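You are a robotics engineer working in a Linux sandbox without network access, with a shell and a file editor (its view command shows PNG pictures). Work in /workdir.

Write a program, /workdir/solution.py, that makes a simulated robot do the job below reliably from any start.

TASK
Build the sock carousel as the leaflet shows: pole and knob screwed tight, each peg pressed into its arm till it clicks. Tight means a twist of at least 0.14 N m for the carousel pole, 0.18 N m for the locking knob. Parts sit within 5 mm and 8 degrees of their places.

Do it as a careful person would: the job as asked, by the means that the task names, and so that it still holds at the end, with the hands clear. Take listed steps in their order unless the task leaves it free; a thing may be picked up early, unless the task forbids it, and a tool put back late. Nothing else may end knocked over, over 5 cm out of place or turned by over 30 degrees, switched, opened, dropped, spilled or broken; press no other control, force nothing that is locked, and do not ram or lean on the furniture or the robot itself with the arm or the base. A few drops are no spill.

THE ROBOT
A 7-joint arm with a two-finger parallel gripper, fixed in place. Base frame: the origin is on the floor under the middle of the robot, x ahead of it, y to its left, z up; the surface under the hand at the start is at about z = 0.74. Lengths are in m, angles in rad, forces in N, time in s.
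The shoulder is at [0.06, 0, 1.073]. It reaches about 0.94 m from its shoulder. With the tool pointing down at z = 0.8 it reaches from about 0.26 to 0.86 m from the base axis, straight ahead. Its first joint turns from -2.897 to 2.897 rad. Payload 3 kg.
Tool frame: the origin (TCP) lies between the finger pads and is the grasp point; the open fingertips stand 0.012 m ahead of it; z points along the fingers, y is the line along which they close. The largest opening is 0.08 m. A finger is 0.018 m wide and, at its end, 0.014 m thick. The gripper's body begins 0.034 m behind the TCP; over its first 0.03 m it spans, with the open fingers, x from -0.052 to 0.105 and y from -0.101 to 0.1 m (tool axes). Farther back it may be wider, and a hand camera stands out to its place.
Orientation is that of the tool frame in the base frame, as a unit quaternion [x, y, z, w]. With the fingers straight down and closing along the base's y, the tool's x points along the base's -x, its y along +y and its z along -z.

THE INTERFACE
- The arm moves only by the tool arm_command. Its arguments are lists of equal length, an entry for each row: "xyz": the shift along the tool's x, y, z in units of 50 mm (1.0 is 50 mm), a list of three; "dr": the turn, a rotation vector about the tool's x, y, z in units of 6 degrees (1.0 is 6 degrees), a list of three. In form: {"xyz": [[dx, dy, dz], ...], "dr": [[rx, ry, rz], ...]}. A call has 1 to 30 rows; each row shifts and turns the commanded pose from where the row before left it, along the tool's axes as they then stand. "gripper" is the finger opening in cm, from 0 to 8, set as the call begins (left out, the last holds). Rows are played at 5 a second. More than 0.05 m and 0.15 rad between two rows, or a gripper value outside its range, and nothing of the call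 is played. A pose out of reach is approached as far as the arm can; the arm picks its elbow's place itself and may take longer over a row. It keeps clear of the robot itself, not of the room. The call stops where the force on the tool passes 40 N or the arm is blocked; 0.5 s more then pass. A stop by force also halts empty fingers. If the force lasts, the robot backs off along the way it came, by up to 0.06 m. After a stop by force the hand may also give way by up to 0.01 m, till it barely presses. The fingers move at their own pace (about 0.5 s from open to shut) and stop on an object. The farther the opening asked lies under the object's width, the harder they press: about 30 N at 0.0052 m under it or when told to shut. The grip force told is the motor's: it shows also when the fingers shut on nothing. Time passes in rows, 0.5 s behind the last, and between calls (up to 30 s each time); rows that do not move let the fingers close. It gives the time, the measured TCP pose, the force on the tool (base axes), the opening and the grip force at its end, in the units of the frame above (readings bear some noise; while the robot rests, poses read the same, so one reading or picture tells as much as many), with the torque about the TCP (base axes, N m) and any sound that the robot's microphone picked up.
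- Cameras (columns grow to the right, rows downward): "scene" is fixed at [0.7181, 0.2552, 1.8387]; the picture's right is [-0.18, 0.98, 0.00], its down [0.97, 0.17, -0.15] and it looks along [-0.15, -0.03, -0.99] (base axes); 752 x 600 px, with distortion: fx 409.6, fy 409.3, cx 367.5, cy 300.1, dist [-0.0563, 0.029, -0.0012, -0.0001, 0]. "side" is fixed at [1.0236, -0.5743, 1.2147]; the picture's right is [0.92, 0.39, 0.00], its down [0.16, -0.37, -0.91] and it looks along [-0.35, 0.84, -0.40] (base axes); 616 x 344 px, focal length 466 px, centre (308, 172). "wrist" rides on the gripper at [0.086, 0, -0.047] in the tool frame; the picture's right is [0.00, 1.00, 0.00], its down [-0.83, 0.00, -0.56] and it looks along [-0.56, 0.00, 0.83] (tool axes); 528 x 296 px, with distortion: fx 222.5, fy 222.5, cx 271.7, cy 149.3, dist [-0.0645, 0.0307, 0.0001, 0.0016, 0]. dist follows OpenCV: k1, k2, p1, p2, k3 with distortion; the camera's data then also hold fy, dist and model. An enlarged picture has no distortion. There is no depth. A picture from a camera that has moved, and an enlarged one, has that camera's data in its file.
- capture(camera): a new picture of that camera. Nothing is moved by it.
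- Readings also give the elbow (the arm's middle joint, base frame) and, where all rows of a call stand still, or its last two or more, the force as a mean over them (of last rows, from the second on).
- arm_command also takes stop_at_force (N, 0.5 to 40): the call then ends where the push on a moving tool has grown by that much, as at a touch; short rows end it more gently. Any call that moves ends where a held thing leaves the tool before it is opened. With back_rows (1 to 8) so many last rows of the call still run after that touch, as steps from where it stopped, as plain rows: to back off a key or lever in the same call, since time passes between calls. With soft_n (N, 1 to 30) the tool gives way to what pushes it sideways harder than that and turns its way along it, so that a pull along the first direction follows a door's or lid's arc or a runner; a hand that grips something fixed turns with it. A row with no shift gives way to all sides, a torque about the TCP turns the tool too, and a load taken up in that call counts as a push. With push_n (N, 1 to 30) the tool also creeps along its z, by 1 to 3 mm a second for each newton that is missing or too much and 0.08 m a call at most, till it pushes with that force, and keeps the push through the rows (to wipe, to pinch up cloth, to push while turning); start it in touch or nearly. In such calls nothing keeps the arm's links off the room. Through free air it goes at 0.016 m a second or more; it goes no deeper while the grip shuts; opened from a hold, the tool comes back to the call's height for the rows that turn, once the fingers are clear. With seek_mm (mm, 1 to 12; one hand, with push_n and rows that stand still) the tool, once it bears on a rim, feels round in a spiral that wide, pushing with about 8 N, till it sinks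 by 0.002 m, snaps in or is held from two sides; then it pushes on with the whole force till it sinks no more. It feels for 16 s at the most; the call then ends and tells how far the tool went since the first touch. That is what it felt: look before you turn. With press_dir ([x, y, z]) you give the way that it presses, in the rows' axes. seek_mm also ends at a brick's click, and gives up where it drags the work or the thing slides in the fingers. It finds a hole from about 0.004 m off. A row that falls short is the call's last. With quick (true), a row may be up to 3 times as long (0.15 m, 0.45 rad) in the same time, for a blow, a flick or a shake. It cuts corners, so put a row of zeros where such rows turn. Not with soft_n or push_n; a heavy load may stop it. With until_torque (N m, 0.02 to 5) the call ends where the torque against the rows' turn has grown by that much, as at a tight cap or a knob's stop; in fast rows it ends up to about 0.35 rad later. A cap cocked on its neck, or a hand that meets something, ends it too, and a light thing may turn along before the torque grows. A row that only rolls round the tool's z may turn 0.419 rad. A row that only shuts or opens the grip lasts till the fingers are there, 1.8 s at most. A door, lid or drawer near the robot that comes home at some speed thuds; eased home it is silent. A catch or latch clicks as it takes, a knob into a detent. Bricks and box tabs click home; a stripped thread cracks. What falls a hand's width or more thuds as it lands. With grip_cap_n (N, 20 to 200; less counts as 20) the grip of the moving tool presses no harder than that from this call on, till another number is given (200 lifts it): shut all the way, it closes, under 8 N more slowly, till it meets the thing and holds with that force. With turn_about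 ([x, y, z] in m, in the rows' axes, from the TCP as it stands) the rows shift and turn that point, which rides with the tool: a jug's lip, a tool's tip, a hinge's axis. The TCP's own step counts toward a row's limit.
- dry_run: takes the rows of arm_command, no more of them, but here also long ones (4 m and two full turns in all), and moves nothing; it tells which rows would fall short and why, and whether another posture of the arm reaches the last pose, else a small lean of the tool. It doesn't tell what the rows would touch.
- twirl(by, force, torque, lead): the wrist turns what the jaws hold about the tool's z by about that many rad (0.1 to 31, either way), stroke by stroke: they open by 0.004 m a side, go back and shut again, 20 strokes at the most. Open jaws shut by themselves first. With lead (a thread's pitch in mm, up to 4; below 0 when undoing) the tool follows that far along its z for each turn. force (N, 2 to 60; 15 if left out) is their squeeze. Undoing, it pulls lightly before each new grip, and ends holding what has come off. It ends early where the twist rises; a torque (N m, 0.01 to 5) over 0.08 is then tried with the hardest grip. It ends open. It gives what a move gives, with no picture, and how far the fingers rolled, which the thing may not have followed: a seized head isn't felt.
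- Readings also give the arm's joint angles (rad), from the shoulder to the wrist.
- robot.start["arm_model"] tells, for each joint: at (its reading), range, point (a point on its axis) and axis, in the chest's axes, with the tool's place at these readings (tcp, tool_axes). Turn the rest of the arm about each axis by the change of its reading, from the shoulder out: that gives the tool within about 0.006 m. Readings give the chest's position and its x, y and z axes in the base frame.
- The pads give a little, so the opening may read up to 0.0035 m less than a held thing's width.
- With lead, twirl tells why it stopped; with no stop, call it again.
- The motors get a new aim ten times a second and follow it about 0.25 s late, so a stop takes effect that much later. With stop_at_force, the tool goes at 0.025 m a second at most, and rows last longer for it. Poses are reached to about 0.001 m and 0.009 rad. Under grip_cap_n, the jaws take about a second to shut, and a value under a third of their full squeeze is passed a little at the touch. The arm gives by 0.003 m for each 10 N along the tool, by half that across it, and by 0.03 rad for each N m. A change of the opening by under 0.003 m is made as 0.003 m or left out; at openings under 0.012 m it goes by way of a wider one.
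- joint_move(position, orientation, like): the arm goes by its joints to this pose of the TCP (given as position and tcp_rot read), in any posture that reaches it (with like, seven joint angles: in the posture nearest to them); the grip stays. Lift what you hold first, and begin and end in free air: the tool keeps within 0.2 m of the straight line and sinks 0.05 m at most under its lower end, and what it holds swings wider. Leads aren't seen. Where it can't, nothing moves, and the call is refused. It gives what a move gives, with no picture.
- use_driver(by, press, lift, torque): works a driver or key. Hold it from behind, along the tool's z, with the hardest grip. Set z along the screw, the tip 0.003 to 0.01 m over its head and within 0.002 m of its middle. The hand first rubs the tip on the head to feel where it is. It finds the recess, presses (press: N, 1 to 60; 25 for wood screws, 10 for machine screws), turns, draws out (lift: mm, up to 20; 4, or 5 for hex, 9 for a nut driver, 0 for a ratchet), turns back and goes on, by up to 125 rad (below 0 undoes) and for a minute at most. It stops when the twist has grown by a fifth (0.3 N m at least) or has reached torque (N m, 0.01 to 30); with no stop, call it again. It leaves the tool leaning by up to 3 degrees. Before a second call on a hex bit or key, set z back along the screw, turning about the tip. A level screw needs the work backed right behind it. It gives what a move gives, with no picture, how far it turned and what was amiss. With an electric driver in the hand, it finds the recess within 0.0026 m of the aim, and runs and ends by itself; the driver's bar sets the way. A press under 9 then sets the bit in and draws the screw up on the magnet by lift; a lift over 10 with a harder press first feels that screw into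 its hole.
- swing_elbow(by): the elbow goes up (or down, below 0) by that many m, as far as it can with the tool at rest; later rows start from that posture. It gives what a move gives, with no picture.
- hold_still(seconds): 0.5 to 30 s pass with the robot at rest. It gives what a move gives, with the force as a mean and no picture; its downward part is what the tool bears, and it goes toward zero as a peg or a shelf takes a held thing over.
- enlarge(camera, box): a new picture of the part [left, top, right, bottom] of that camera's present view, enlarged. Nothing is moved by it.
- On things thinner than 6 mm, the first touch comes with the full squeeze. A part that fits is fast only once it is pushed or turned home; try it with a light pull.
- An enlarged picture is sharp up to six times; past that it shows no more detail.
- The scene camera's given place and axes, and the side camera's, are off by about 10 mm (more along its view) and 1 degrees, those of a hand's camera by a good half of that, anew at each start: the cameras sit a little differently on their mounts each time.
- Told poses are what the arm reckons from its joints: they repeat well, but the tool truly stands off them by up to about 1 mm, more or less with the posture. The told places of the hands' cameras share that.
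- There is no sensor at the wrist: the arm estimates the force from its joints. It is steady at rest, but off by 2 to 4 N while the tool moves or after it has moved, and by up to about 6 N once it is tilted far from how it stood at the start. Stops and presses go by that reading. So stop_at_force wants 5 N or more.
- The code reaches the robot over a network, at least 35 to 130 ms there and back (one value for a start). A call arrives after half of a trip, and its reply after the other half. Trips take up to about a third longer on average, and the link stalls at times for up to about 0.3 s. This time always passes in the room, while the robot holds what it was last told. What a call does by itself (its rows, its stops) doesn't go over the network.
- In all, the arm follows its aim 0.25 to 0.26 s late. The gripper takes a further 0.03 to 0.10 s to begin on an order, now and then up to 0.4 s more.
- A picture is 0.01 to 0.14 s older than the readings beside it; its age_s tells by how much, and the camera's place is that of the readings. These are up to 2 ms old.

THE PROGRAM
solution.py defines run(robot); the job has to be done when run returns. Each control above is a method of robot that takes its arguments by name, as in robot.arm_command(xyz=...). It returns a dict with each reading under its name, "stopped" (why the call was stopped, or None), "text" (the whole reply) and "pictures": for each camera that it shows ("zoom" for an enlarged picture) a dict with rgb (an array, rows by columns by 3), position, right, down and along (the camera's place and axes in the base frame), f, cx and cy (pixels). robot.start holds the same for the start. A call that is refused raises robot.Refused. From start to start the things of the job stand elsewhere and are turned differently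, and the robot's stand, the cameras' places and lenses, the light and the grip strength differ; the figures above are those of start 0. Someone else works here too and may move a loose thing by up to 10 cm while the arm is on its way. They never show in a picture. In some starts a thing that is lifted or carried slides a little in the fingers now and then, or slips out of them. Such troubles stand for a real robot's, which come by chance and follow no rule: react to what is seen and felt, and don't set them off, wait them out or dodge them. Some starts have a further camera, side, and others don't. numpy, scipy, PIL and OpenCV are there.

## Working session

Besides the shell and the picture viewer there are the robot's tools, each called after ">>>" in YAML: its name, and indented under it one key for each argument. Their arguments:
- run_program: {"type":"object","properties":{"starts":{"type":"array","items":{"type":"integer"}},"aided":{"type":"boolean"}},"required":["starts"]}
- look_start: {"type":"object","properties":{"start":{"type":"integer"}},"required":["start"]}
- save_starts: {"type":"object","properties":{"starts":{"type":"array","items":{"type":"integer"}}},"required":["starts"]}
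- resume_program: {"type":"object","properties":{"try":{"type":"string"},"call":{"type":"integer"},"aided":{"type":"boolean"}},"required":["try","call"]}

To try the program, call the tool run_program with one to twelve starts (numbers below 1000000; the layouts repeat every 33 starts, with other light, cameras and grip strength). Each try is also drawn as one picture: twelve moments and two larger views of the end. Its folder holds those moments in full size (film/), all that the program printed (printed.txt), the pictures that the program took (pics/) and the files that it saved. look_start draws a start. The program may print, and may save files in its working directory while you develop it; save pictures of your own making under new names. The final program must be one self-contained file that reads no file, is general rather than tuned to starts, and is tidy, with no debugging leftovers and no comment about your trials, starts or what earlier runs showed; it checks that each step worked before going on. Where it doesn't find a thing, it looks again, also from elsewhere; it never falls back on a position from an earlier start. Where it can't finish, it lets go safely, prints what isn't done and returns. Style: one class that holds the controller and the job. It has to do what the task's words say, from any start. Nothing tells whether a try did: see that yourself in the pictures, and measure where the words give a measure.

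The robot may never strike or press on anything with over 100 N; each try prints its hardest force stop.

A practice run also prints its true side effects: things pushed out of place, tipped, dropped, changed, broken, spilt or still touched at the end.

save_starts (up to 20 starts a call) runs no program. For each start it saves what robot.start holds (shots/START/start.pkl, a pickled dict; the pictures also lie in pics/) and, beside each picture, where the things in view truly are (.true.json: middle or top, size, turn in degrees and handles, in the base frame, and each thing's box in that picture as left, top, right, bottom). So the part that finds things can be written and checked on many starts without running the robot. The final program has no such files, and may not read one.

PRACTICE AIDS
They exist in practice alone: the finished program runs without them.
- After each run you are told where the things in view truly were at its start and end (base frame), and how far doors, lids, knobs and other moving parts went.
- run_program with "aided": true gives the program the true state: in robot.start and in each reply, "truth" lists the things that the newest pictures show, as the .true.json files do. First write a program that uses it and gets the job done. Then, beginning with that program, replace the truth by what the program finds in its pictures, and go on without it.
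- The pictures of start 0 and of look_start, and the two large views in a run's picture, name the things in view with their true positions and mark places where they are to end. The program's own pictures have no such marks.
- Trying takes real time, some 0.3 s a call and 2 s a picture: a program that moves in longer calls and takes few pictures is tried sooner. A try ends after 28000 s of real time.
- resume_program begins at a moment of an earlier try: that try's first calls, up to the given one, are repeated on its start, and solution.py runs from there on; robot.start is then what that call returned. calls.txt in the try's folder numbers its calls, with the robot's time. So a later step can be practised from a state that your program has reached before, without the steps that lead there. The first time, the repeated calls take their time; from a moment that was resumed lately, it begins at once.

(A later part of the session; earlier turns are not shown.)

```bash
cd /workdir && cat src/70_job.py src/90_run.py
```

```text
    # ------------------------------------------------------------ handling parts

    def pick(self, kind):
        """Takes a part after a close look at it, and returns the socket that the grasp was chosen for."""
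        view = None
        for _ in range(6):
            plan = self.plan(kind)
            thing, start = plan.thing, plan.path[-1]
            near = np.linalg.norm(start[:3, 3] - self.aim[:3, 3]) < 0.025 and np.linalg.norm(turn_between(start, self.aim)) < 25 * DEG
            if near and thing.view is view:
                break
            self.grip(plan.opening)
            self.travel(start)
            view = self.look(self.middle(thing), 0.1 if kind in ('pole', 'arm') else 0.055)
            self.observe(view, [kind])
        thing.misses.append(plan.path[0])
        self.grip(plan.opening)
        self.settle(start, MM)
        for k in reversed(range(len(plan.path) - 1)):
            self.follow([plan.path[k]], step=0.01, stop_at_force=9)
            if np.linalg.norm(self.tool[:3, 3] - plan.path[k][:3, 3]) > 3 * MM or k == 0 and not plan.socket:
                self.follow(plan.path[k + 1:], step=0.02)
                raise RuntimeError(f'the fingers do not get round the {kind}')
        self.grip(0)
        under, over = (3.5, 1.2) if plan.width > 11.5 * MM else (4, 4)
        if not plan.width - under * MM < self.reply['opening'] < plan.width + over * MM:
            self.grip(plan.opening)
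            self.follow(plan.path[1:])
            raise RuntimeError(f'the fingers did not close on the {kind}')
        thing.in_hand = inverse(self.tool) @ plan.path[0] @ plan.in_hand
        thing.in_hand[1, 3] = plan.in_hand[1, 3]
        thing.gripped, thing.setbacks = thing.in_hand, 0
        thing.width, self.held = plan.width, thing
        self.move(*plan.path[1:], step=0.01, stop_at_force=15)
        return plan.socket

    def fit_held(self, view):
        """Measures how the held part sits in the fingers: as it was gripped, or else having slid."""
        thing, frame = self.held, self.tool @ pose(rotation=turn(90 * DEG * X))
        views = [view] + ([self.look(self.tool[:3, 3], 0.06)] if thing.kind == 'pole' else [])
        for shift, pivot, reach in (((1.5, 1.2, 0.5), 3, 3), ((6, 6, 0.7), 12, 12)):
            thing.pose = self.tool @ thing.gripped
            result = self.fit([thing], views, shift, (1, 1.5), pivot, reach, frame)
            if result.match > 0.6:
                thing.pose = result.motion @ thing.pose
                thing.in_hand = inverse(self.tool) @ thing.pose
                return
        thing.setbacks += 1
        raise RuntimeError(f'the {thing.kind} is not seen in the fingers')

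    def fit_base(self, base, view, needed=True):
        """Measures where the part of the carousel is that takes the next part."""
        for slack in (1.5, 5) if needed else (1,):
            if base.kind == 'arm':
                result, moved = self.fit([base], [view], slack, 1.5, 1, 3 * slack, base.pose @ pose(RING_RADIUS * X)), [base]
            else:
                spin = 2 * slack if base.kind == 'hub' else 0.01
                result, moved = self.fit([base], [view], (slack, slack, 0.3), 0.01, spin, 2 * slack, base.pose), self.carousel()
            if result.match > 0.55 and result.count > 20:
                for thing in moved:
                    thing.pose = result.motion @ thing.pose
                return
        if needed:
            self.locate_carousel()
            raise RuntimeError(f'the {base.kind} is not seen in its place')

    def seated_tool(self, placing):
        """The tool's pose that puts the held part, as it now sits in the fingers, into its socket."""
        thing, seat = self.held, self.seat(placing.socket)
        if placing.socket.spins > 1:
            axes = placing.tool[:3, :3] @ thing.in_hand[:3, :3]
            seat = pose(seat[:3, 3], least_turn(axes[:, 2], Z) @ axes)
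        return seat @ inverse(thing.in_hand)

    def lower(self, goal, beyond):
        """Goes down to goal, and that far beyond, till the touch. Returns how high over goal it ends."""
        self.follow([shifted(goal, -beyond * Z)], step=0.005, stop_at_force=7)
        return self.tool[2, 3] - goal[2, 3]

    def insert(self, placing):
        """Lines the held part up with its socket by sight and lets it in, feeling for the hole if need be."""
        thing, base = self.held, placing.socket.base
        join, beyond = JOINS[thing.kind], 0 if thing.kind == 'peg' else 3 * MM
        thing.setbacks, self.clicks = thing.setbacks + 1, 0
        in_sight = self.in_sight(base, shifted(placing.tool, (join.depth + 15 * MM) * Z))
        if not in_sight:
            mouth = apply(placing.seat, join.nose + join.depth * Z)
            self.view_from(mouth, 0.17, like=placing.tool)
            self.fit_base(base, self.look(mouth, 0.07))
        self.travel(shifted(self.seated_tool(placing), (join.depth + 15 * MM) * Z))
        for gap, tolerance in ((8 * MM, 3 * MM), (3 * MM, 0.35 * MM)):
            view = self.look(apply(thing.pose, join.nose), 0.06)
            self.fit_held(view)
            self.fit_base(base, view, in_sight)
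            goal = self.seated_tool(placing)
            self.settle(shifted(goal, (join.depth + gap) * Z), tolerance)
        if self.lower(goal, beyond) > 3.5 * MM:
            down = (self.aim[:3, :3].T @ -Z).tolist()
            self.command([(0, 0, 0)] * 2, [(0, 0, 0)] * 2, push_n=6, seek_mm=3, press_dir=down)
            goal[:2, 3] = self.tool[:2, 3]
            if self.lower(goal, beyond) > 3.5 * MM:
                self.follow([shifted(goal, (join.depth + 15 * MM) * Z)], step=0.005)
                raise RuntimeError(f'the {thing.kind} does not go in')

    def release(self):
        thing, self.held = self.held, None
        self.grip(thing.width + RELEASE)
        self.follow([backed(self.tool)], step=0.02)
        return thing

    def put_down(self, placing=None):
        """Lays the held part down, on any free place unless one is given."""
        placing = placing or self.first_placing(self.resting_places(self.held, {}))
        if not placing:
            raise RuntimeError(f'there is nowhere to put the {self.held.kind}')
        self.travel(shifted(placing.tool, placing.socket.depth * Z))
        self.lower(placing.tool, 0)
        self.release().misses = []

    def attach(self, kind):
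        """Brings one part of that kind into its socket, by way of a new grasp if need be."""
        for _ in range(4):
            sockets = ([] if self.held else [self.pick(kind)]) + self.open_sockets(kind)
            placing = self.held.setbacks < 3 and self.first_placing(sockets)
            if placing and placing.socket.base:
                self.insert(placing)
                thing = self.release()
                self.check_seated(thing, placing.socket)
                self.sockets = [socket for socket in self.sockets if socket is not placing.socket]
                return self.add_to_carousel(thing)
            self.put_down(placing)
        raise RuntimeError(f'the {kind} could not be brought to the carousel')

    def first_placing(self, sockets):
        thing, obstacles = self.held, self.obstacles()
        return next(filter(None, (self.placing(thing.in_hand, thing.width, socket, obstacles) for socket in sockets)), None)

    def check_seated(self, thing, socket):
        """Looks whether the part that was let go has stayed in its socket."""
        seat = self.seat(socket)
        if thing.kind == 'arm':
            seat = seat @ pose(25 * MM * X, turn(3.5 * DEG * Y)) @ pose(-25 * MM * X)
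        elif thing.kind == 'hub':
            seat = pose(seat[:3, 3], about_z(bearing(thing.pose[:3, 0])))
        elif thing.kind == 'peg':
            seat = pose(seat[:3, 3] - 13.5 * MM * Z, thing.pose[:3, :3])
        else:
            seat = pose(seat[:3, 3])
        thing.pose = seat
        view = self.look(self.middle(thing), 0.07)
        result = self.fit([thing], [view], (1, 1, 6 if thing.kind == 'peg' else 1), 2 if thing.kind in ('arm', 'peg') else 0.3, 2, 6)
        if result.match < 0.45:
            self.forget(thing)
            raise RuntimeError(f'the {thing.kind} has not stayed in its place')
        thing.pose = result.motion @ thing.pose

    def add_to_carousel(self, base):
        """Counts the thing as part of the carousel and opens the sockets that it has."""
        base.attached, base.fast, base.turns = True, base.kind in ('foot', 'hub', 'arm'), THREAD_TURNS.get(base.kind)
        for kind, join in JOINS.items():
            for k in range(5 if kind == 'arm' else 1) if join.base == base.kind else ():
                yaw = bearing(base.pose[:3, 3]) + HUB_YAW - bearing(base.pose[:3, 0]) if kind == 'hub' else k * 72 * DEG
                self.sockets.append(Record(kind=kind, base=base, seat=pose(join.seat, about_z(yaw)), depth=join.depth, spins=join.spins, cost=0))

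    def locate_carousel(self):
        """Finds the carousel anew, for it may have been shifted or turned."""
        foot, parts = self.known('foot')[0], self.carousel()
        centre, poses = foot.pose[:3, 3], [thing.pose for thing in parts]
        self.view_from(centre + 0.08 * Z, 0.38, unit(0.45 * heading(bearing(centre)) - Z))
        view = self.look(centre + 0.08 * Z, 0.21)
        camera, depth = self.camera(view), depth_map(view, self.bodies(view, self.others(*parts)))
        spotted = max(spot(view, camera, evidence(view, 'foot', camera), depth, STANCES['foot'][0], self.ground),
                      key=lambda guess: guess[0], default=(0, foot.pose))[1][:3, 3]
        places = [centre] + [np.append(spotted[:2], TABLE)] * int(np.linalg.norm((spotted - centre)[:2]) > 0.01)
        best = 0.4, np.eye(4)
        for place, spin in itertools.product(places, np.arange(-36, 36, 12) * DEG if self.known('hub', True) else [0]):
            guess = pose(place, about_z(spin)) @ pose(-centre)
            for thing, T in zip(parts, poses):
                thing.pose = guess @ T
            result = self.fit([thing for thing in parts if thing.kind in ('foot', 'hub', 'arm')], [view], (6, 6, 0.1), 0.01, 4, 15, pose(place))
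            if result.match - 0.1 * abs(spin) > best[0]:
                best = result.match - 0.1 * abs(spin), result.motion @ guess
        for thing, T in zip(parts, poses):
            thing.pose = best[1] @ T

    # ------------------------------------------------------------ fastening

    def reach_over(self, thing, height, opening, pitches=(0,), stroke=0.0):
        """Goes to just short of a point on the thing's axis, with room to turn by stroke there. Returns the tool's axes."""
        point = thing.pose[:3, 3] + height * Z
        tools = [[pose(point, facing_down(azimuth - part * stroke, pitch * DEG)) for part in (0, 0.5, 1)]
                 for azimuth in np.arange(0, 360, 15) * DEG for pitch in pitches]
        nearness = [0.03 * np.linalg.norm(turn_between(self.aim, path[0])) ** 2 for path in tools]
        paths = [[backed(path[0]), *path, backed(path[-1])] for path in tools]
        k = self.easiest(paths, opening, self.obstacles(self.others(thing)), nearness)[1]
        if k is None:
            raise RuntimeError(f'the {thing.kind} is out of reach')
        self.grip(opening)
        self.travel(paths[k][0])
        return tools[k][0][:3, :3]

    def measure(self, thing, height):
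        """Refits a part of the carousel that is being screwed down. Returns how high it stands over the table."""
        view = self.look(thing.pose[:3, 3] + height * Z, 0.06)
        for slack in (2, 7):
            result = self.fit([thing], [view], (slack, slack, 2.5), 0.01, 0.01, 2 * slack)
            if result.match > 0.55:
                for part in self.carousel():
                    part.pose = shifted(part.pose, result.values[:3] * (1, 1, part is thing))
                return thing.pose[2, 3] - TABLE
        self.locate_carousel()
        raise RuntimeError(f'the {thing.kind} is not seen on the carousel')

    def twirl(self, thing, height, opening, **options):
        """Spins a part down its thread from above. Returns whether the twist rose."""
        axes = self.reach_over(thing, height, opening, stroke=2.6)
        self.measure(thing, height)
        goal = pose(thing.pose[:3, 3] + height * Z, axes)
        self.settle(shifted(goal, 0.025 * Z), 2 * MM)
        if self.lower(goal, 0) > 3 * MM:
            raise RuntimeError(f'the fingers do not get round the {thing.kind}')
        self.settle(goal, 0.6 * MM)
        reply = self.note(self.robot.twirl(lead=THREAD_PITCH, **options))
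        self.aim = self.tool
        thing.pose = shifted(thing.pose, (self.tool[2, 3] - goal[2, 3]) * Z)
        self.grip(opening)
        self.move(shifted(self.aim, RETREAT * Z))
        thing.turns -= abs(reply['fingers rolled']) / (2 * np.pi)
        return 'rose to the torque' in reply['text'] or 'too hard' in reply['text']

    def screw_pole(self, pole):
        """Spins the pole down by its spindle to just short of the thread's end, and tightens it by its wider collar."""
        for spare in (0, 0, 0.3, 0.6, 1.5):
            while pole.turns > 0.1:
                if self.twirl(pole, 0.152, 0.026, by=2 * np.pi * (pole.turns - 0.05), force=15):
                    break
            if self.tighten_pole(pole):
                pole.pose[2, 3] = TABLE + 30 * MM
                return
            pole.turns = spare
        raise RuntimeError('the pole does not turn tight')

    def tighten_pole(self, pole, stroke=51 * DEG, step=3 * DEG):
        """One stroke about the pole with a slanted grip on its collar. Returns whether the twist rose well above the bare hand's."""
        axes = self.reach_over(pole, 0.119, 0.05, (50, 55), stroke + 4 * step)
        self.measure(pole, 0.119)
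        centre = pole.pose[:3, 3] + 0.119 * Z
        self.move(backed(pose(centre, axes), 2 * MM), step=0.01, stop_at_force=9)
        twists, tight = [], False
        for count in range(1, int(stroke / step) + 5):
            self.move(backed(pose(centre, about_z(-count * step) @ axes), 2 * MM))
            twists.append(self.reply['wrist_torque'][2])
            if count == 4:
                self.grip(0)
            tight = count >= 8 and np.mean(twists[-4:]) > np.mean(twists[:4]) + 0.22
            if tight:
                break
        self.grip(0.05)
        self.move(backed(self.aim))
        return tight

    def screw_knob(self, knob):
        """Spins the knob down until it turns no further at well over the twist that is asked for."""
        for _ in range(8):
            tight = self.twirl(knob, 0.019, 0.052, by=2 * np.pi * min(max(knob.turns + 0.08, 0.08 - knob.turns), 4.9), force=12, torque=0.3)
            if tight and knob.turns < 0.5:
                for arm in self.known('arm', True):
                    arm.pose = pose(arm.pose[:3, 3] * (1, 1, 0) + (TABLE + 156.8 * MM) * Z, about_z(bearing(arm.pose[:3, 0])) @ turn(1.5 * DEG * Y))
                self.locate_carousel()
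                return
        raise RuntimeError('the knob does not turn tight')

    def press_peg(self, peg):
        """Presses the peg down with the shut fingertips till it clicks, but not so far that the carousel tips."""
        axes = self.reach_over(peg, 0.072, 0, (0, 15, -15, 30, -30))
        goal = pose(apply(peg.pose, 0.06 * Z) - 0.012 * axes[:, 2], axes)
        self.settle(shifted(goal, 0.01 * Z), MM)
        touch = self.lower(goal, 0.02) + goal[2, 3]
        for depth in [5 * MM] + 16 * [2 * MM]:
            self.command([-depth * axes[2]])
            self.aim = shifted(self.aim, -depth * Z)
            if self.clicks or self.reply['wrist_force'][2] > min(28 + 3 * self.failures, 35) or self.tool[2, 3] < touch - 9 * MM:
                break
        self.move(shifted(goal, 0.03 * Z), step=0.008)
        self.locate_carousel()
        if not self.clicks:
            raise RuntimeError('the peg does not click')

    # ------------------------------------------------------------ the whole job

    def persist(self, step, tries):
        """Runs a step, and again where it goes wrong."""
        for self.failures in range(tries):
            try:
                return step()
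            except (RuntimeError, self.robot.Refused) as error:
                reason = error
        raise RuntimeError(reason)

    def missing(self):
        """The kinds of the parts that are still to be fitted and made fast, in the leaflet's order."""
        return [kind for kind, count in PART_COUNTS.items() for _ in range(count - sum(part.fast for part in self.known(kind, True)))]

    def advance(self):
        """Does the next step: makes fast the part that was last put on, or else puts on the next."""
        kind = self.missing()[0]
        for part in self.known(kind, True):
            if not part.fast:
                {'pole': self.screw_pole, 'knob': self.screw_knob, 'peg': self.press_peg}[kind](part)
                part.fast = True
                return
        self.attach(kind)

    def build(self):
        try:
            while self.missing():
                self.persist(self.advance if self.carousel() else self.survey, 12)
            print('The carousel is built.')
        except RuntimeError as error:
            print(f'The carousel is not finished, for {error}. Still to be fitted: {", ".join(self.missing())}.')
        self.withdraw()

    def withdraw(self):
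        """Puts down what is still held and takes the hand clear."""
        try:
            if self.held:
                self.persist(self.put_down, 2)
        except RuntimeError:
            self.held = None
            self.lower(self.aim, self.aim[2, 3] - TABLE - 0.02)
            self.grip(0.08)
        self.follow([shifted(self.aim, 0.1 * Z)])


def run(robot):
    CarouselBuilder(robot).build()
```

```bash
cd /workdir && cat src/55_see.py; cat x/dev.py; cat mk.sh res.sh d.sh s.sh ed.py
```

```text
    # ------------------------------------------------------------ seeing

    def look(self, target, half_width):
        """An enlarged picture from the wrist camera that shows about half_width to each side of target."""
        seen, size = apply(inverse(self.tool @ self.mount @ self.camera_error), target), self.wide.size
        half = np.clip(self.wide.f * half_width / max(seen[2], 0.01) * size / size[1], size / 12, size / 2)
        centre = np.clip(pixels(self.wide, seen), half, size - half)
        reply = self.robot.enlarge(camera='wrist', box=[int(edge) for edge in (*(centre - half), *(centre + half))])
        view = make_view(reply['pictures']['zoom'])
        view.fingers = self.fingers()
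        return view

    def fingers(self):
        opening = self.reply['opening'] / MM
        return make_shape('black', finger_solids(opening, 1) + finger_solids(opening, -1), spacing=50)

    def camera(self, view):
        return view.told @ self.camera_error

    def bodies(self, view, things):
        """The fingers and the things as shapes posed in the camera's axes."""
        into = inverse(self.camera(view))
        return [(view.fingers, inverse(self.mount @ self.camera_error))] + [(SHAPES[t.kind], into @ t.pose) for t in things]

    def view_from(self, target, distance, direction=-Z, like=None):
        """Takes the camera to where it sees target, past what is held, from about that distance and direction."""
        sight, tools, costs = self.mount[:3, :3] @ unit((0.4 if self.held else 0, -0.08, 1)), [], []
        like, weight = (self.aim, 0.08) if like is None else (like, 1.5)
        for azimuth, pitch, part in itertools.product(np.arange(0, 360, 20) * DEG, np.arange(-10, 65, 10) * DEG, (1, 0.85, 1.2)):
            axes = facing_down(azimuth, pitch)
            tools.append(pose(target - axes @ (part * distance * sight + self.mount[:3, 3]), axes))
            costs.append(3 * angle_between(axes @ sight, direction) ** 2 + 0.3 * (part != 1)
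                         + weight * np.linalg.norm(turn_between(like, tools[-1])) ** 2)
        joints, strains = best_postures(tools, 48)
        costs, obstacles = 2 * strains + costs + self.whim(len(costs)), self.obstacles()
        costs[self.above_ground(np.array(tools), np.vstack([self.load(), hand_corners(0.08)])) < 0.04] = np.inf
        for k in np.argsort(costs)[:np.isfinite(costs).sum()]:
            if self.leeway(tools[k], obstacles, joints[k]) > 0.02:
                return self.travel(tools[k])
        raise RuntimeError('there is no place to look from')

    def in_sight(self, base, tool):
        """Whether the camera would see the base well from that tool pose, past the fingers and their load. Of an arm, only the ring counts."""
        view = Record(**{**vars(self.wide), 'told': tool @ self.mount, 'fingers': self.fingers()})
        bodies = self.bodies(view, [Record(kind=self.held.kind, pose=tool @ self.held.in_hand), *self.others(base, self.held), base])
        points = expected_edges(*bodies[-1], view, bodies[:-1])[0]
        if base.kind != 'arm':
            return len(points) > 25
        steep = unit(view.told[:3, 3] - apply(base.pose, RING_RADIUS * X))[2] > 0.45
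        return steep and (points[:, 0] > RING_RADIUS - 12 * MM).sum() > 20

    def fit(self, things, views, shift, tilt, spin, reach, frame=None):
        """The motion that lays things on their edges: about shift mm, and tilt and spin degrees in frame's axes.

        A peg's roll about its own axis shows in its outline but matters to nothing else, so it is left out.
        """
        frame = pose(self.middle(things[0])) if frame is None else frame
        pairs = list(itertools.product(things, views))
        chains = [(inverse(self.camera(view)), inverse(frame) @ thing.pose) for thing, view in pairs]
        sightings = [(SHAPES[thing.kind], view, self.bodies(view, self.others(thing))) for thing, view in pairs]
        sigma = [*np.broadcast_to(shift, 3) * MM, *np.broadcast_to(tilt, 2) * DEG, spin * DEG]

        def rolled(roll, play):
            def place(x):
                moved, own = nudged(frame, x), pose(rotation=about_z(roll * DEG + x[6]))
                return [into @ moved @ rest @ own for into, rest in chains]
            return align(sightings, place, sigma + [play * DEG], reach * MM)

        rolls = [(roll, 20) for roll in (5, 50, 90, 130)] if things[0].kind == 'peg' else [(0, 0.01)]
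        result = max(itertools.starmap(rolled, rolls), key=lambda option: option.match)
        result.motion = nudged(frame, result.values) @ inverse(frame)
        return result

    def fit_resting(self, thing, views, slack):
        """Refits a thing that stands or lies somewhere and is known to about slack mm."""
        lying = thing.pose[2, 2] < 0.9
        if thing.kind in FIXTURES:
            result = self.fit([thing], views, (slack, slack, 0.1), 0.01, 0.01 if thing.kind == 'foot' else 0.4 * slack, 2 * slack)
        elif lying:
            result = self.fit([thing], views, (slack, slack, 3), 3 if thing.kind == 'pole' else 7, 2 * slack, 1.5 * slack)
        else:
            spin = {'hub': 25, 'arm': slack, 'peg': 30}.get(thing.kind, 0.01)
            result = self.fit([thing], views, (slack, slack, 0.4), 1, spin, 1.5 * slack)
        thing.pose = result.motion @ thing.pose
        if lying and thing.kind in ('pole', 'peg'):
            axis = thing.pose[:3, 2]
            thing.pose = pose(thing.pose[:3, 3], about_z(bearing(axis)) @ turn(angle_between(axis, Z) * Y))
        return result

    def support(self, view, thing, sign, depth):
        """Which share of a thing is in sight, and how much of that has its colour."""
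        stance = STANCES[thing.kind][0]
        points = apply(inverse(self.camera(view)) @ thing.pose @ inverse(stance.rest), stance.inner)
        found, seen = probe(view, sign, depth, points)
        return seen.mean(), 1.0 if thing.kind == 'pole' else found[seen, 0].sum() / max(seen.sum(), 1)

    def observe(self, view, kinds=SEARCH_ORDER):
        """Refits the loose things of these kinds that the view shows, forgets those that are gone and adds new ones."""
        for tray in self.known('peg tray') if self.carousel() else ():
            self.track(tray, view)
        signs = {kind: evidence(view, kind, self.camera(view)) for kind in kinds}
        sought = [thing for thing in self.things if thing.kind in kinds and not thing.attached and thing is not self.held]
        depth = depth_map(view, self.bodies(view, self.others(*sought)))
        doubtful = []
        for thing in sought:
            trust = self.confirm(view, thing, signs[thing.kind], depth)
            if trust > 0.75:
                depth = self.covered(view, depth, thing)
            else:
                self.things = self.others(thing)
                doubtful.append((trust, thing))
        for kind in kinds:
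            while len(self.known(kind)) < PART_COUNTS.get(kind, 1):
                alike = [other for other in kinds if other == kind or 'tray' in kind and 'tray' in other and not self.known(other)]
                thing = self.discover(view, alike, signs, depth)
                if not thing:
                    break
                thing.misses = next((old.misses for _, old in doubtful if old.kind == kind), [])
                self.things.append(thing)
                depth = self.covered(view, depth, thing)
        for trust, thing in doubtful:
            rivals = self.known(thing.kind)
            if len(rivals) < PART_COUNTS.get(thing.kind, 1) and all(np.linalg.norm(self.middle(t) - self.middle(thing)) > 0.012 for t in rivals):
                if trust > 0.5:
                    self.things.append(thing)
                else:
                    self.forget(thing)

    def track(self, tray, view):
        """Keeps up with a tray that may have been shifted, if the view shows enough of it."""
        before = tray.pose
        for slack, least_count in ((1.5, 50), (8, 150)):
            result = self.fit_resting(tray, [view], slack)
            if result.match > 0.6 and result.count > least_count:
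                return
            tray.pose = before

    def confirm(self, view, thing, sign, depth):
        """Refits a thing to a new view, and a lying one to its last view too where they agree. Returns the trust in it, 0 to 1."""
        if self.support(view, thing, sign, depth)[0] < 0.4:
            return 1.0
        before = thing.pose
        alone = self.fit_resting(thing, [view], 4)
        if alone.count < 15:
            thing.pose = before
            return 1.0
        single = thing.pose
        if single[2, 2] < 0.9 and self.fit_resting(thing, [thing.view, view], 2).matches[1] < alone.match - 0.1:
            thing.pose = single
        thing.view = view
        return min(alone.match, 0.3 + 2 * self.support(view, thing, sign, depth)[1])

    def covered(self, view, depth, thing):
        """The depth map with the thing's own pixels set so that they count for nothing else."""
        own = depth_map(view, self.bodies(view, [thing])[1:])
        return np.where(own < np.minimum(depth + 0.02, 9), 0, depth)

    def discover(self, view, kinds, signs, depth):
        """The thing of one of these kinds that best explains what is left unexplained in the view, if any does."""
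        camera, guesses, best = self.camera(view), [], None
        for kind in kinds:
            for stance in STANCES[kind]:
                guesses += [(score, kind, T) for score, T in spot(view, camera, signs[kind], depth, stance, self.ground)]
        if 'pole' in kinds:
            guesses += [(score, 'pole', T) for score, T in spot_standing_pole(view, camera, depth, self.ground)]
        for tray in self.known('peg tray') if 'peg' in kinds else ():
            for x in RACK_HOLES:
                peg = Record(kind='peg', pose=tray.pose @ pose(np.array([x, RACK_LINE, 7]) * MM))
                share, coloured = self.support(view, peg, signs['peg'], depth)
                guesses.append((coloured * (share > 0.15), 'peg', peg.pose))
        guesses.sort(key=lambda guess: -guess[0])
        if guesses and guesses[0][1] == 'peg tray':
            guesses[1] = *guesses[0][:2], guesses[0][2] @ pose(rotation=about_z(np.pi))
        for score, kind, T in guesses[:5]:
            least_score, least_match, least_merit, least_share = PROOF[kind]
            if score < max(least_score, guesses[0][0] - 0.25):
                break
            thing = Record(kind=kind, pose=T, attached=False, view=view, misses=[])
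            result = self.fit_resting(thing, [view], 8 if kind in FIXTURES else 3)
            share, coloured = self.support(view, thing, signs[kind], depth)
            thing.merit = score + result.match
            sound = result.match > least_match and thing.merit > least_merit and share > least_share and coloured > 0.45
            if sound and result.count > 8 and (best is None or thing.merit > best.merit):
                best = thing
        return best

    def survey(self):
        """Finds the trays, the foot and the leaflet, calibrates the camera and looks over the parts."""
        self.things, angle = [], bearing(self.tool[:3, 3])
        self.move(shifted(self.aim, max(0, TABLE + 0.44 - self.aim[2, 3]) * Z))
        for offset in np.array([0, 0, 0, 20, -20, 55, -55]) * DEG:
            for thing in self.things + self.known('leaflet') + self.known('foot'):
                angle = bearing(thing.pose[:3, 3])
            way = heading(np.clip(angle + offset, -85 * DEG, 85 * DEG))
            self.view_from(0.72 * way + TABLE * Z, 0.6, unit(0.6 * way - Z))
            self.observe(self.look(0.72 * way + TABLE * Z, 1), FIXTURES)
            if len(self.things) == len(FIXTURES):
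                break
        if not all(self.known(kind) for kind in ('foot', 'peg tray', 'arm tray')):
            raise RuntimeError('the foot and the trays were not all found')
        foot = self.known('foot')[0]
        self.calibrate(foot)
        for thing in self.others(foot):
            self.fit_resting(thing, [thing.view], 6)
        for kind in ('arm tray', 'peg tray'):
            tray = self.known(kind)[0]
            self.view_from(tray.pose[:3, 3], 0.38)
            view = self.look(tray.pose[:3, 3], 0.22)
            self.fit_resting(tray, [view], 4)
            for leaflet in self.known('leaflet'):
                self.fit_resting(leaflet, [leaflet.view, view], 3)
            self.observe(view)
        self.add_to_carousel(foot)

    def calibrate(self, foot):
        """Finds how the wrist camera truly sits, from views of the foot with the hand turned and raised differently."""
        centre, views, seen = foot.pose[:3, 3], [], []
        for azimuth, height, aside in ((130, 0.19, 0.05), (130, 0.08, 0), (230, 0.08, 0), (230, 0.19, -0.05), (330, 0.19, 0), (330, 0.08, 0)):
            axes = facing_down(bearing(centre) + azimuth * DEG)
            self.travel(pose(centre + height * Z + aside * axes[:, 1], axes))
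            views.append(self.look(centre + 0.025 * Z, 0.48 * height))
            for slack in (15, 5):
                foot.pose = self.fit([foot], views[-1:], slack, 0.01, 0.01, 2 * slack).motion @ foot.pose
            seen.append(apply(inverse(self.camera(views[-1])), foot.pose[:3, 3]))

        def place(x):
            """x holds the camera's error, the foot's offset, and the arm's own error in each view."""
            return [inverse(nudged(view.told, x)) @ pose(centre + (x[6], x[7], 0) + off) for view, off in zip(views, x[8:].reshape(-1, 3))]

        sigma = np.array([0.006] * 3 + [0.008] * 3 + [0.02] * 2 + [0.0005] * 18)
        values = least_squares(lambda x: np.append((np.array(place(x))[:, :3, 3] - seen) / MM, x / sigma), 0 * sigma, x_scale=sigma).x
        for reach in (3 * MM, 2 * MM):
            result = align([(SHAPES['foot'], view, self.bodies(view, [])) for view in views], place, sigma, reach, values)
            values = result.values
        if result.matches.min() < 0.6:
            raise RuntimeError('the views of the foot do not agree')
        self.camera_error = nudged(np.eye(4), values)
        foot.pose = pose(centre + (values[6], values[7], 0))

    def search(self, kind):
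        """Looks from one place after another until a loose part of that kind is known."""
        pegs, arms, foot = (self.known(name)[0].pose for name in ('peg tray', 'arm tray', 'foot'))
        places = [(pegs[:3, 3], unit(pegs[:3, :3] @ way)) for way in ((0, 1, -1.2), (0.6, -0.6, -1), (-0.6, -0.6, -1))]
        places += [(T[:3, 3], -Z) for T in (arms, foot, pegs)]
        places += [(foot[:3, 3] + 0.3 * heading(angle), -Z) for angle in np.arange(6) * np.pi / 3]
        for _ in range(len(places) + 1):
            if self.known(kind, False):
                return
            if self.last_seen is None:
                target, direction = places[self.searches % len(places)]
                self.searches += 1
            else:
                target, direction = np.append(self.last_seen[:2], TABLE), -Z
            self.grip(0.08)
            try:
                self.view_from(target, 0.36, direction)
                self.observe(self.look(target, 0.24))
            finally:
                self.last_seen = None
        if not self.known(kind, False):
            raise RuntimeError(f'no {kind} is to be seen')


# ---- development wrapper (not part of the final program)
import pickle,time,copy
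np.set_printoptions(precision=4,suppress=True,linewidth=170)
_dbg=open('debug.txt','w')
def dbg(*a): print(*a,file=_dbg,flush=True)
class Counted:
    def __init__(self,r): self.r=r;self.n=0;self.start=r.start;self.Refused=r.Refused
    def __getattr__(self,k):
        def f(**a): self.n+=1;return getattr(self.r,k)(**a)
        return f
class Dev(CarouselBuilder):
    def __init__(self,robot):
        self.log=[];self.errors=[];self.quiet=False;self.calls=0;self.truth=robot.start.get('truth')
        super().__init__(Counted(robot));self.snaps={}
    def snap(self,why):
        d={k:v for k,v in vars(self).items() if k not in('robot','log','snaps','errors')};d['reply']={k:v for k,v in self.reply.items() if k!='pictures'}
        memo={}
        for t in self.things:
            if getattr(t,'view',None) is not None: memo[id(t.view)]=t.view.n
        self.snaps[self.robot.n]=copy.deepcopy(d,memo);dbg('@ %d %s'%(self.robot.n,why))
    def advance(self):
        self.snap('advance %s %d'%(self.missing()[0],self.failures));return super().advance()
    def restore(self,folder,n):
        self.log,snaps=pickle.load(open(folder+'/log.pkl','rb')),pickle.load(open(folder+'/snaps.pkl','rb'));vars(self).update(snaps[n])
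        if hasattr(self,'robot'): self.robot.n=n
        for t in self.things:
            t.view=self.log[t.view]['view'];t.view.smooth=cv2.GaussianBlur(t.view.rgb.astype(np.float32),(0,0),.8)
    def note(self,r):
        super().note(r)
        if r.get('truth'): self.truth=r['truth']
        known=('time_s','position','tcp_rot','wrist_','opening','grasp_force','joint','elbow','chest','mean force','stops so far')
        extra=[l[:110] for l in r['text'].split('\n') if l and not l.startswith(known)]
        self.calls+=1;dbg('   .%d'%self.robot.n,r['time_s'],np.round(np.array(r['position'])*1e3,1),'F',r['wrist_force'],'Mz',r['wrist_torque'][2],'o',r['opening'],'q',np.round(self.joints,1).tolist(),*extra)
        return r
    def look(self,target,half):
        v=super().look(target,half);v.n=len(self.log);v.fits=[]
        self.log.append(dict(view=v,error=self.camera_error,tool=self.tool,truth=self.truth,things=[(t.kind,t.pose) for t in self.things]));dbg('look',v.n);return v
    def fit(self,things,views,*a,**k):
        r=super().fit(things,views,*a,**k);T=r.motion@things[0].pose
        if not self.quiet: dbg('  fit',things[0].kind,[v.n for v in views],'match',np.round(r.matches,2),'n',r.count,np.round(r.values[:3]*1e3,1),np.round(r.values[3:]/DEG,1),'at',np.round(T[:3,3]*1e3,1),'tilt %.1f'%(np.arccos(min(1,T[2,2]))/DEG))
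        if not self.quiet: views[-1].fits+=[(t.kind,inverse(self.camera(views[-1]))@r.motion@t.pose,r.match) for t in things]
        return r
    def discover(self,view,*a):
        self.quiet=True;t=super().discover(view,*a);self.quiet=False
        if t: dbg('  found',t.kind,np.round(self.middle(t)*1e3,1),'tilt %.0f merit %.2f'%(np.arccos(min(1,t.pose[2,2]))/DEG,t.merit));view.fits.append((t.kind,inverse(self.camera(view))@t.pose,t.merit))
        return t
    def plan(self,kind):
        p=super().plan(kind);T=p.path[0]
        if not p.socket: dbg('  plan shove',np.round(T[:3,3]*1e3),np.round((T-p.path[1])[:3,3]*1e3),p.cost);return p
        dbg('  plan',kind,np.round(self.middle(p.thing)*1e3),'c%.1f slant %.0f lean %.0f w%.0f o%.0f'%(p.cost,np.arccos(-T[2,2])/DEG,np.arcsin(T[2,1])/DEG,p.width/MM,p.opening/MM),'rough' if p.opening>p.width+.0145 or p.width>.04 and kind=='peg' else '','stage' if p.socket.base is None else '',len(p.path),'in_hand',np.round(p.in_hand[:3,3]*1e3,1));return p
    def calibrate(self,foot):
        super().calibrate(foot);dbg('  cal',np.round(self.camera_error[:3,3]*1e3,1),np.round(turn_between(np.eye(4),self.camera_error)/DEG,2),foot.pose[:3,3])
    def save(self):
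        for e in self.log: e['view']=copy.copy(e['view']);e['view'].smooth=None
        for s in self.snaps.values(): s['wide'].smooth=s['wide'].rgb=None
        pickle.dump(self.log,open('log.pkl','wb'));pickle.dump(self.snaps,open('snaps.pkl','wb'))
def _trace(name):
    f=getattr(Dev,name)
    def g(self,*a,**k):
        dbg('>',name,*[x.kind if hasattr(x,'kind') else x for x in a if isinstance(x,(str,int,float)) or hasattr(x,'kind')]);t=time.process_time()
        try: return f(self,*a,**k)
        except Exception as e:
            if not hasattr(e,'told'): e.told=1;dbg('!',name,repr(e)[:200]);self.errors.append('%s@%d: %s'%(name,self.reply['time_s'],str(e)[:60]))
            raise
        finally:
            if time.process_time()-t>3: dbg('<',name,'cpu %.1f'%(time.process_time()-t))
    setattr(Dev,name,g)
for _n in 'travel jump view_from observe survey calibrate pick put_down attach insert release check_seated screw_pole tighten_pole twirl screw_knob press_peg locate_carousel plan shove peek'.split():
    if hasattr(Dev,_n): _trace(_n)
#!/bin/bash
cd /workdir; cat src/[0-8]*.py x/dev.py "$@" > solution.py
#!/bin/bash
# res.sh RUN CALL [steps]
cd /workdir; cat > /tmp/res.py <<F
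def run(robot):
    robot.start.setdefault('pictures',{})['wrist']=dict(rgb=np.zeros((8,8,3),np.uint8),f=1,cx=1,cy=1,right=X,down=Y,along=Z,position=X)
    c=Dev(robot);c.restore('/workdir/runs/$1',$2);m=c.missing;stop=max(len(m())-${3:-99},0);c.missing=lambda:m()*(len(m())>stop)
    try: c.build()
    finally:
        c.save();print('t %d cpu %.0f'%(c.reply['time_s'],time.process_time()),len(c.errors),'; '.join(list(dict.fromkeys(c.errors))[:5]))
F
./mk.sh /tmp/res.py
#!/bin/bash
# d.sh RUN FROM_PATTERN N [all]
f=/workdir/runs/$1/debug.txt
if [ -z "$4" ]; then awk -v p="$2" '$0~p{f=1} f' $f | grep -v "^   \.\|^> travel\|^> observe\|^> plan\|^< " | sed -e 's/  */ /g' | cut -c1-150 | head -$3
else awk -v p="$2" '$0~p{f=1} f' $f | grep -v "^> travel\|^> observe\|^> plan\|^< " | sed -e 's/  */ /g; s/, / /g; s/stops so far.*at 40 N//; s/the force on the tool changed.*/touch/' | cut -c1-170 | head -$3; fi
#!/bin/bash
# s.sh RUN from to
sed -n "$2,$3p" /workdir/runs/$1/debug.txt | grep -v "^> travel\|^> observe\|^> plan\|^< " | sed -e 's/  */ /g; s/, / /g; s/ q \[[^]]*\]//; s/the force on the tool changed.*/touch/; s/the tool went since the first touch/went/' | cut -c1-170
import glob
def rep(old,new):
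    hits=[f for f in sorted(glob.glob('/workdir/src/*.py'))+['/workdir/x/dev.py'] if old in open(f).read()]
    assert len(hits)==1 and open(hits[0]).read().count(old)==1,(hits,old[:80])
    s=open(hits[0]).read();open(hits[0],'w').write(s.replace(old,new))
def fun(name,new):
    """replace a whole function or method"""
    import re
    for f in sorted(glob.glob('/workdir/src/*.py')):
        s=open(f).read();m=re.search(r'^( *)def %s\('%name,s,re.M)
        if not m: continue
        lines=s[m.start():].split('\n');n=1;ind=len(m.group(1))
        while n<len(lines) and (not lines[n].strip() or len(lines[n])-len(lines[n].lstrip())>ind): n+=1
        while not lines[n-1].strip(): n-=1
        open(f,'w').write(s[:m.start()]+'\n'.join(([new.strip('\n')] if new else [])+lines[n+(0 if new else 1):]));return
    raise KeyError(name)
```

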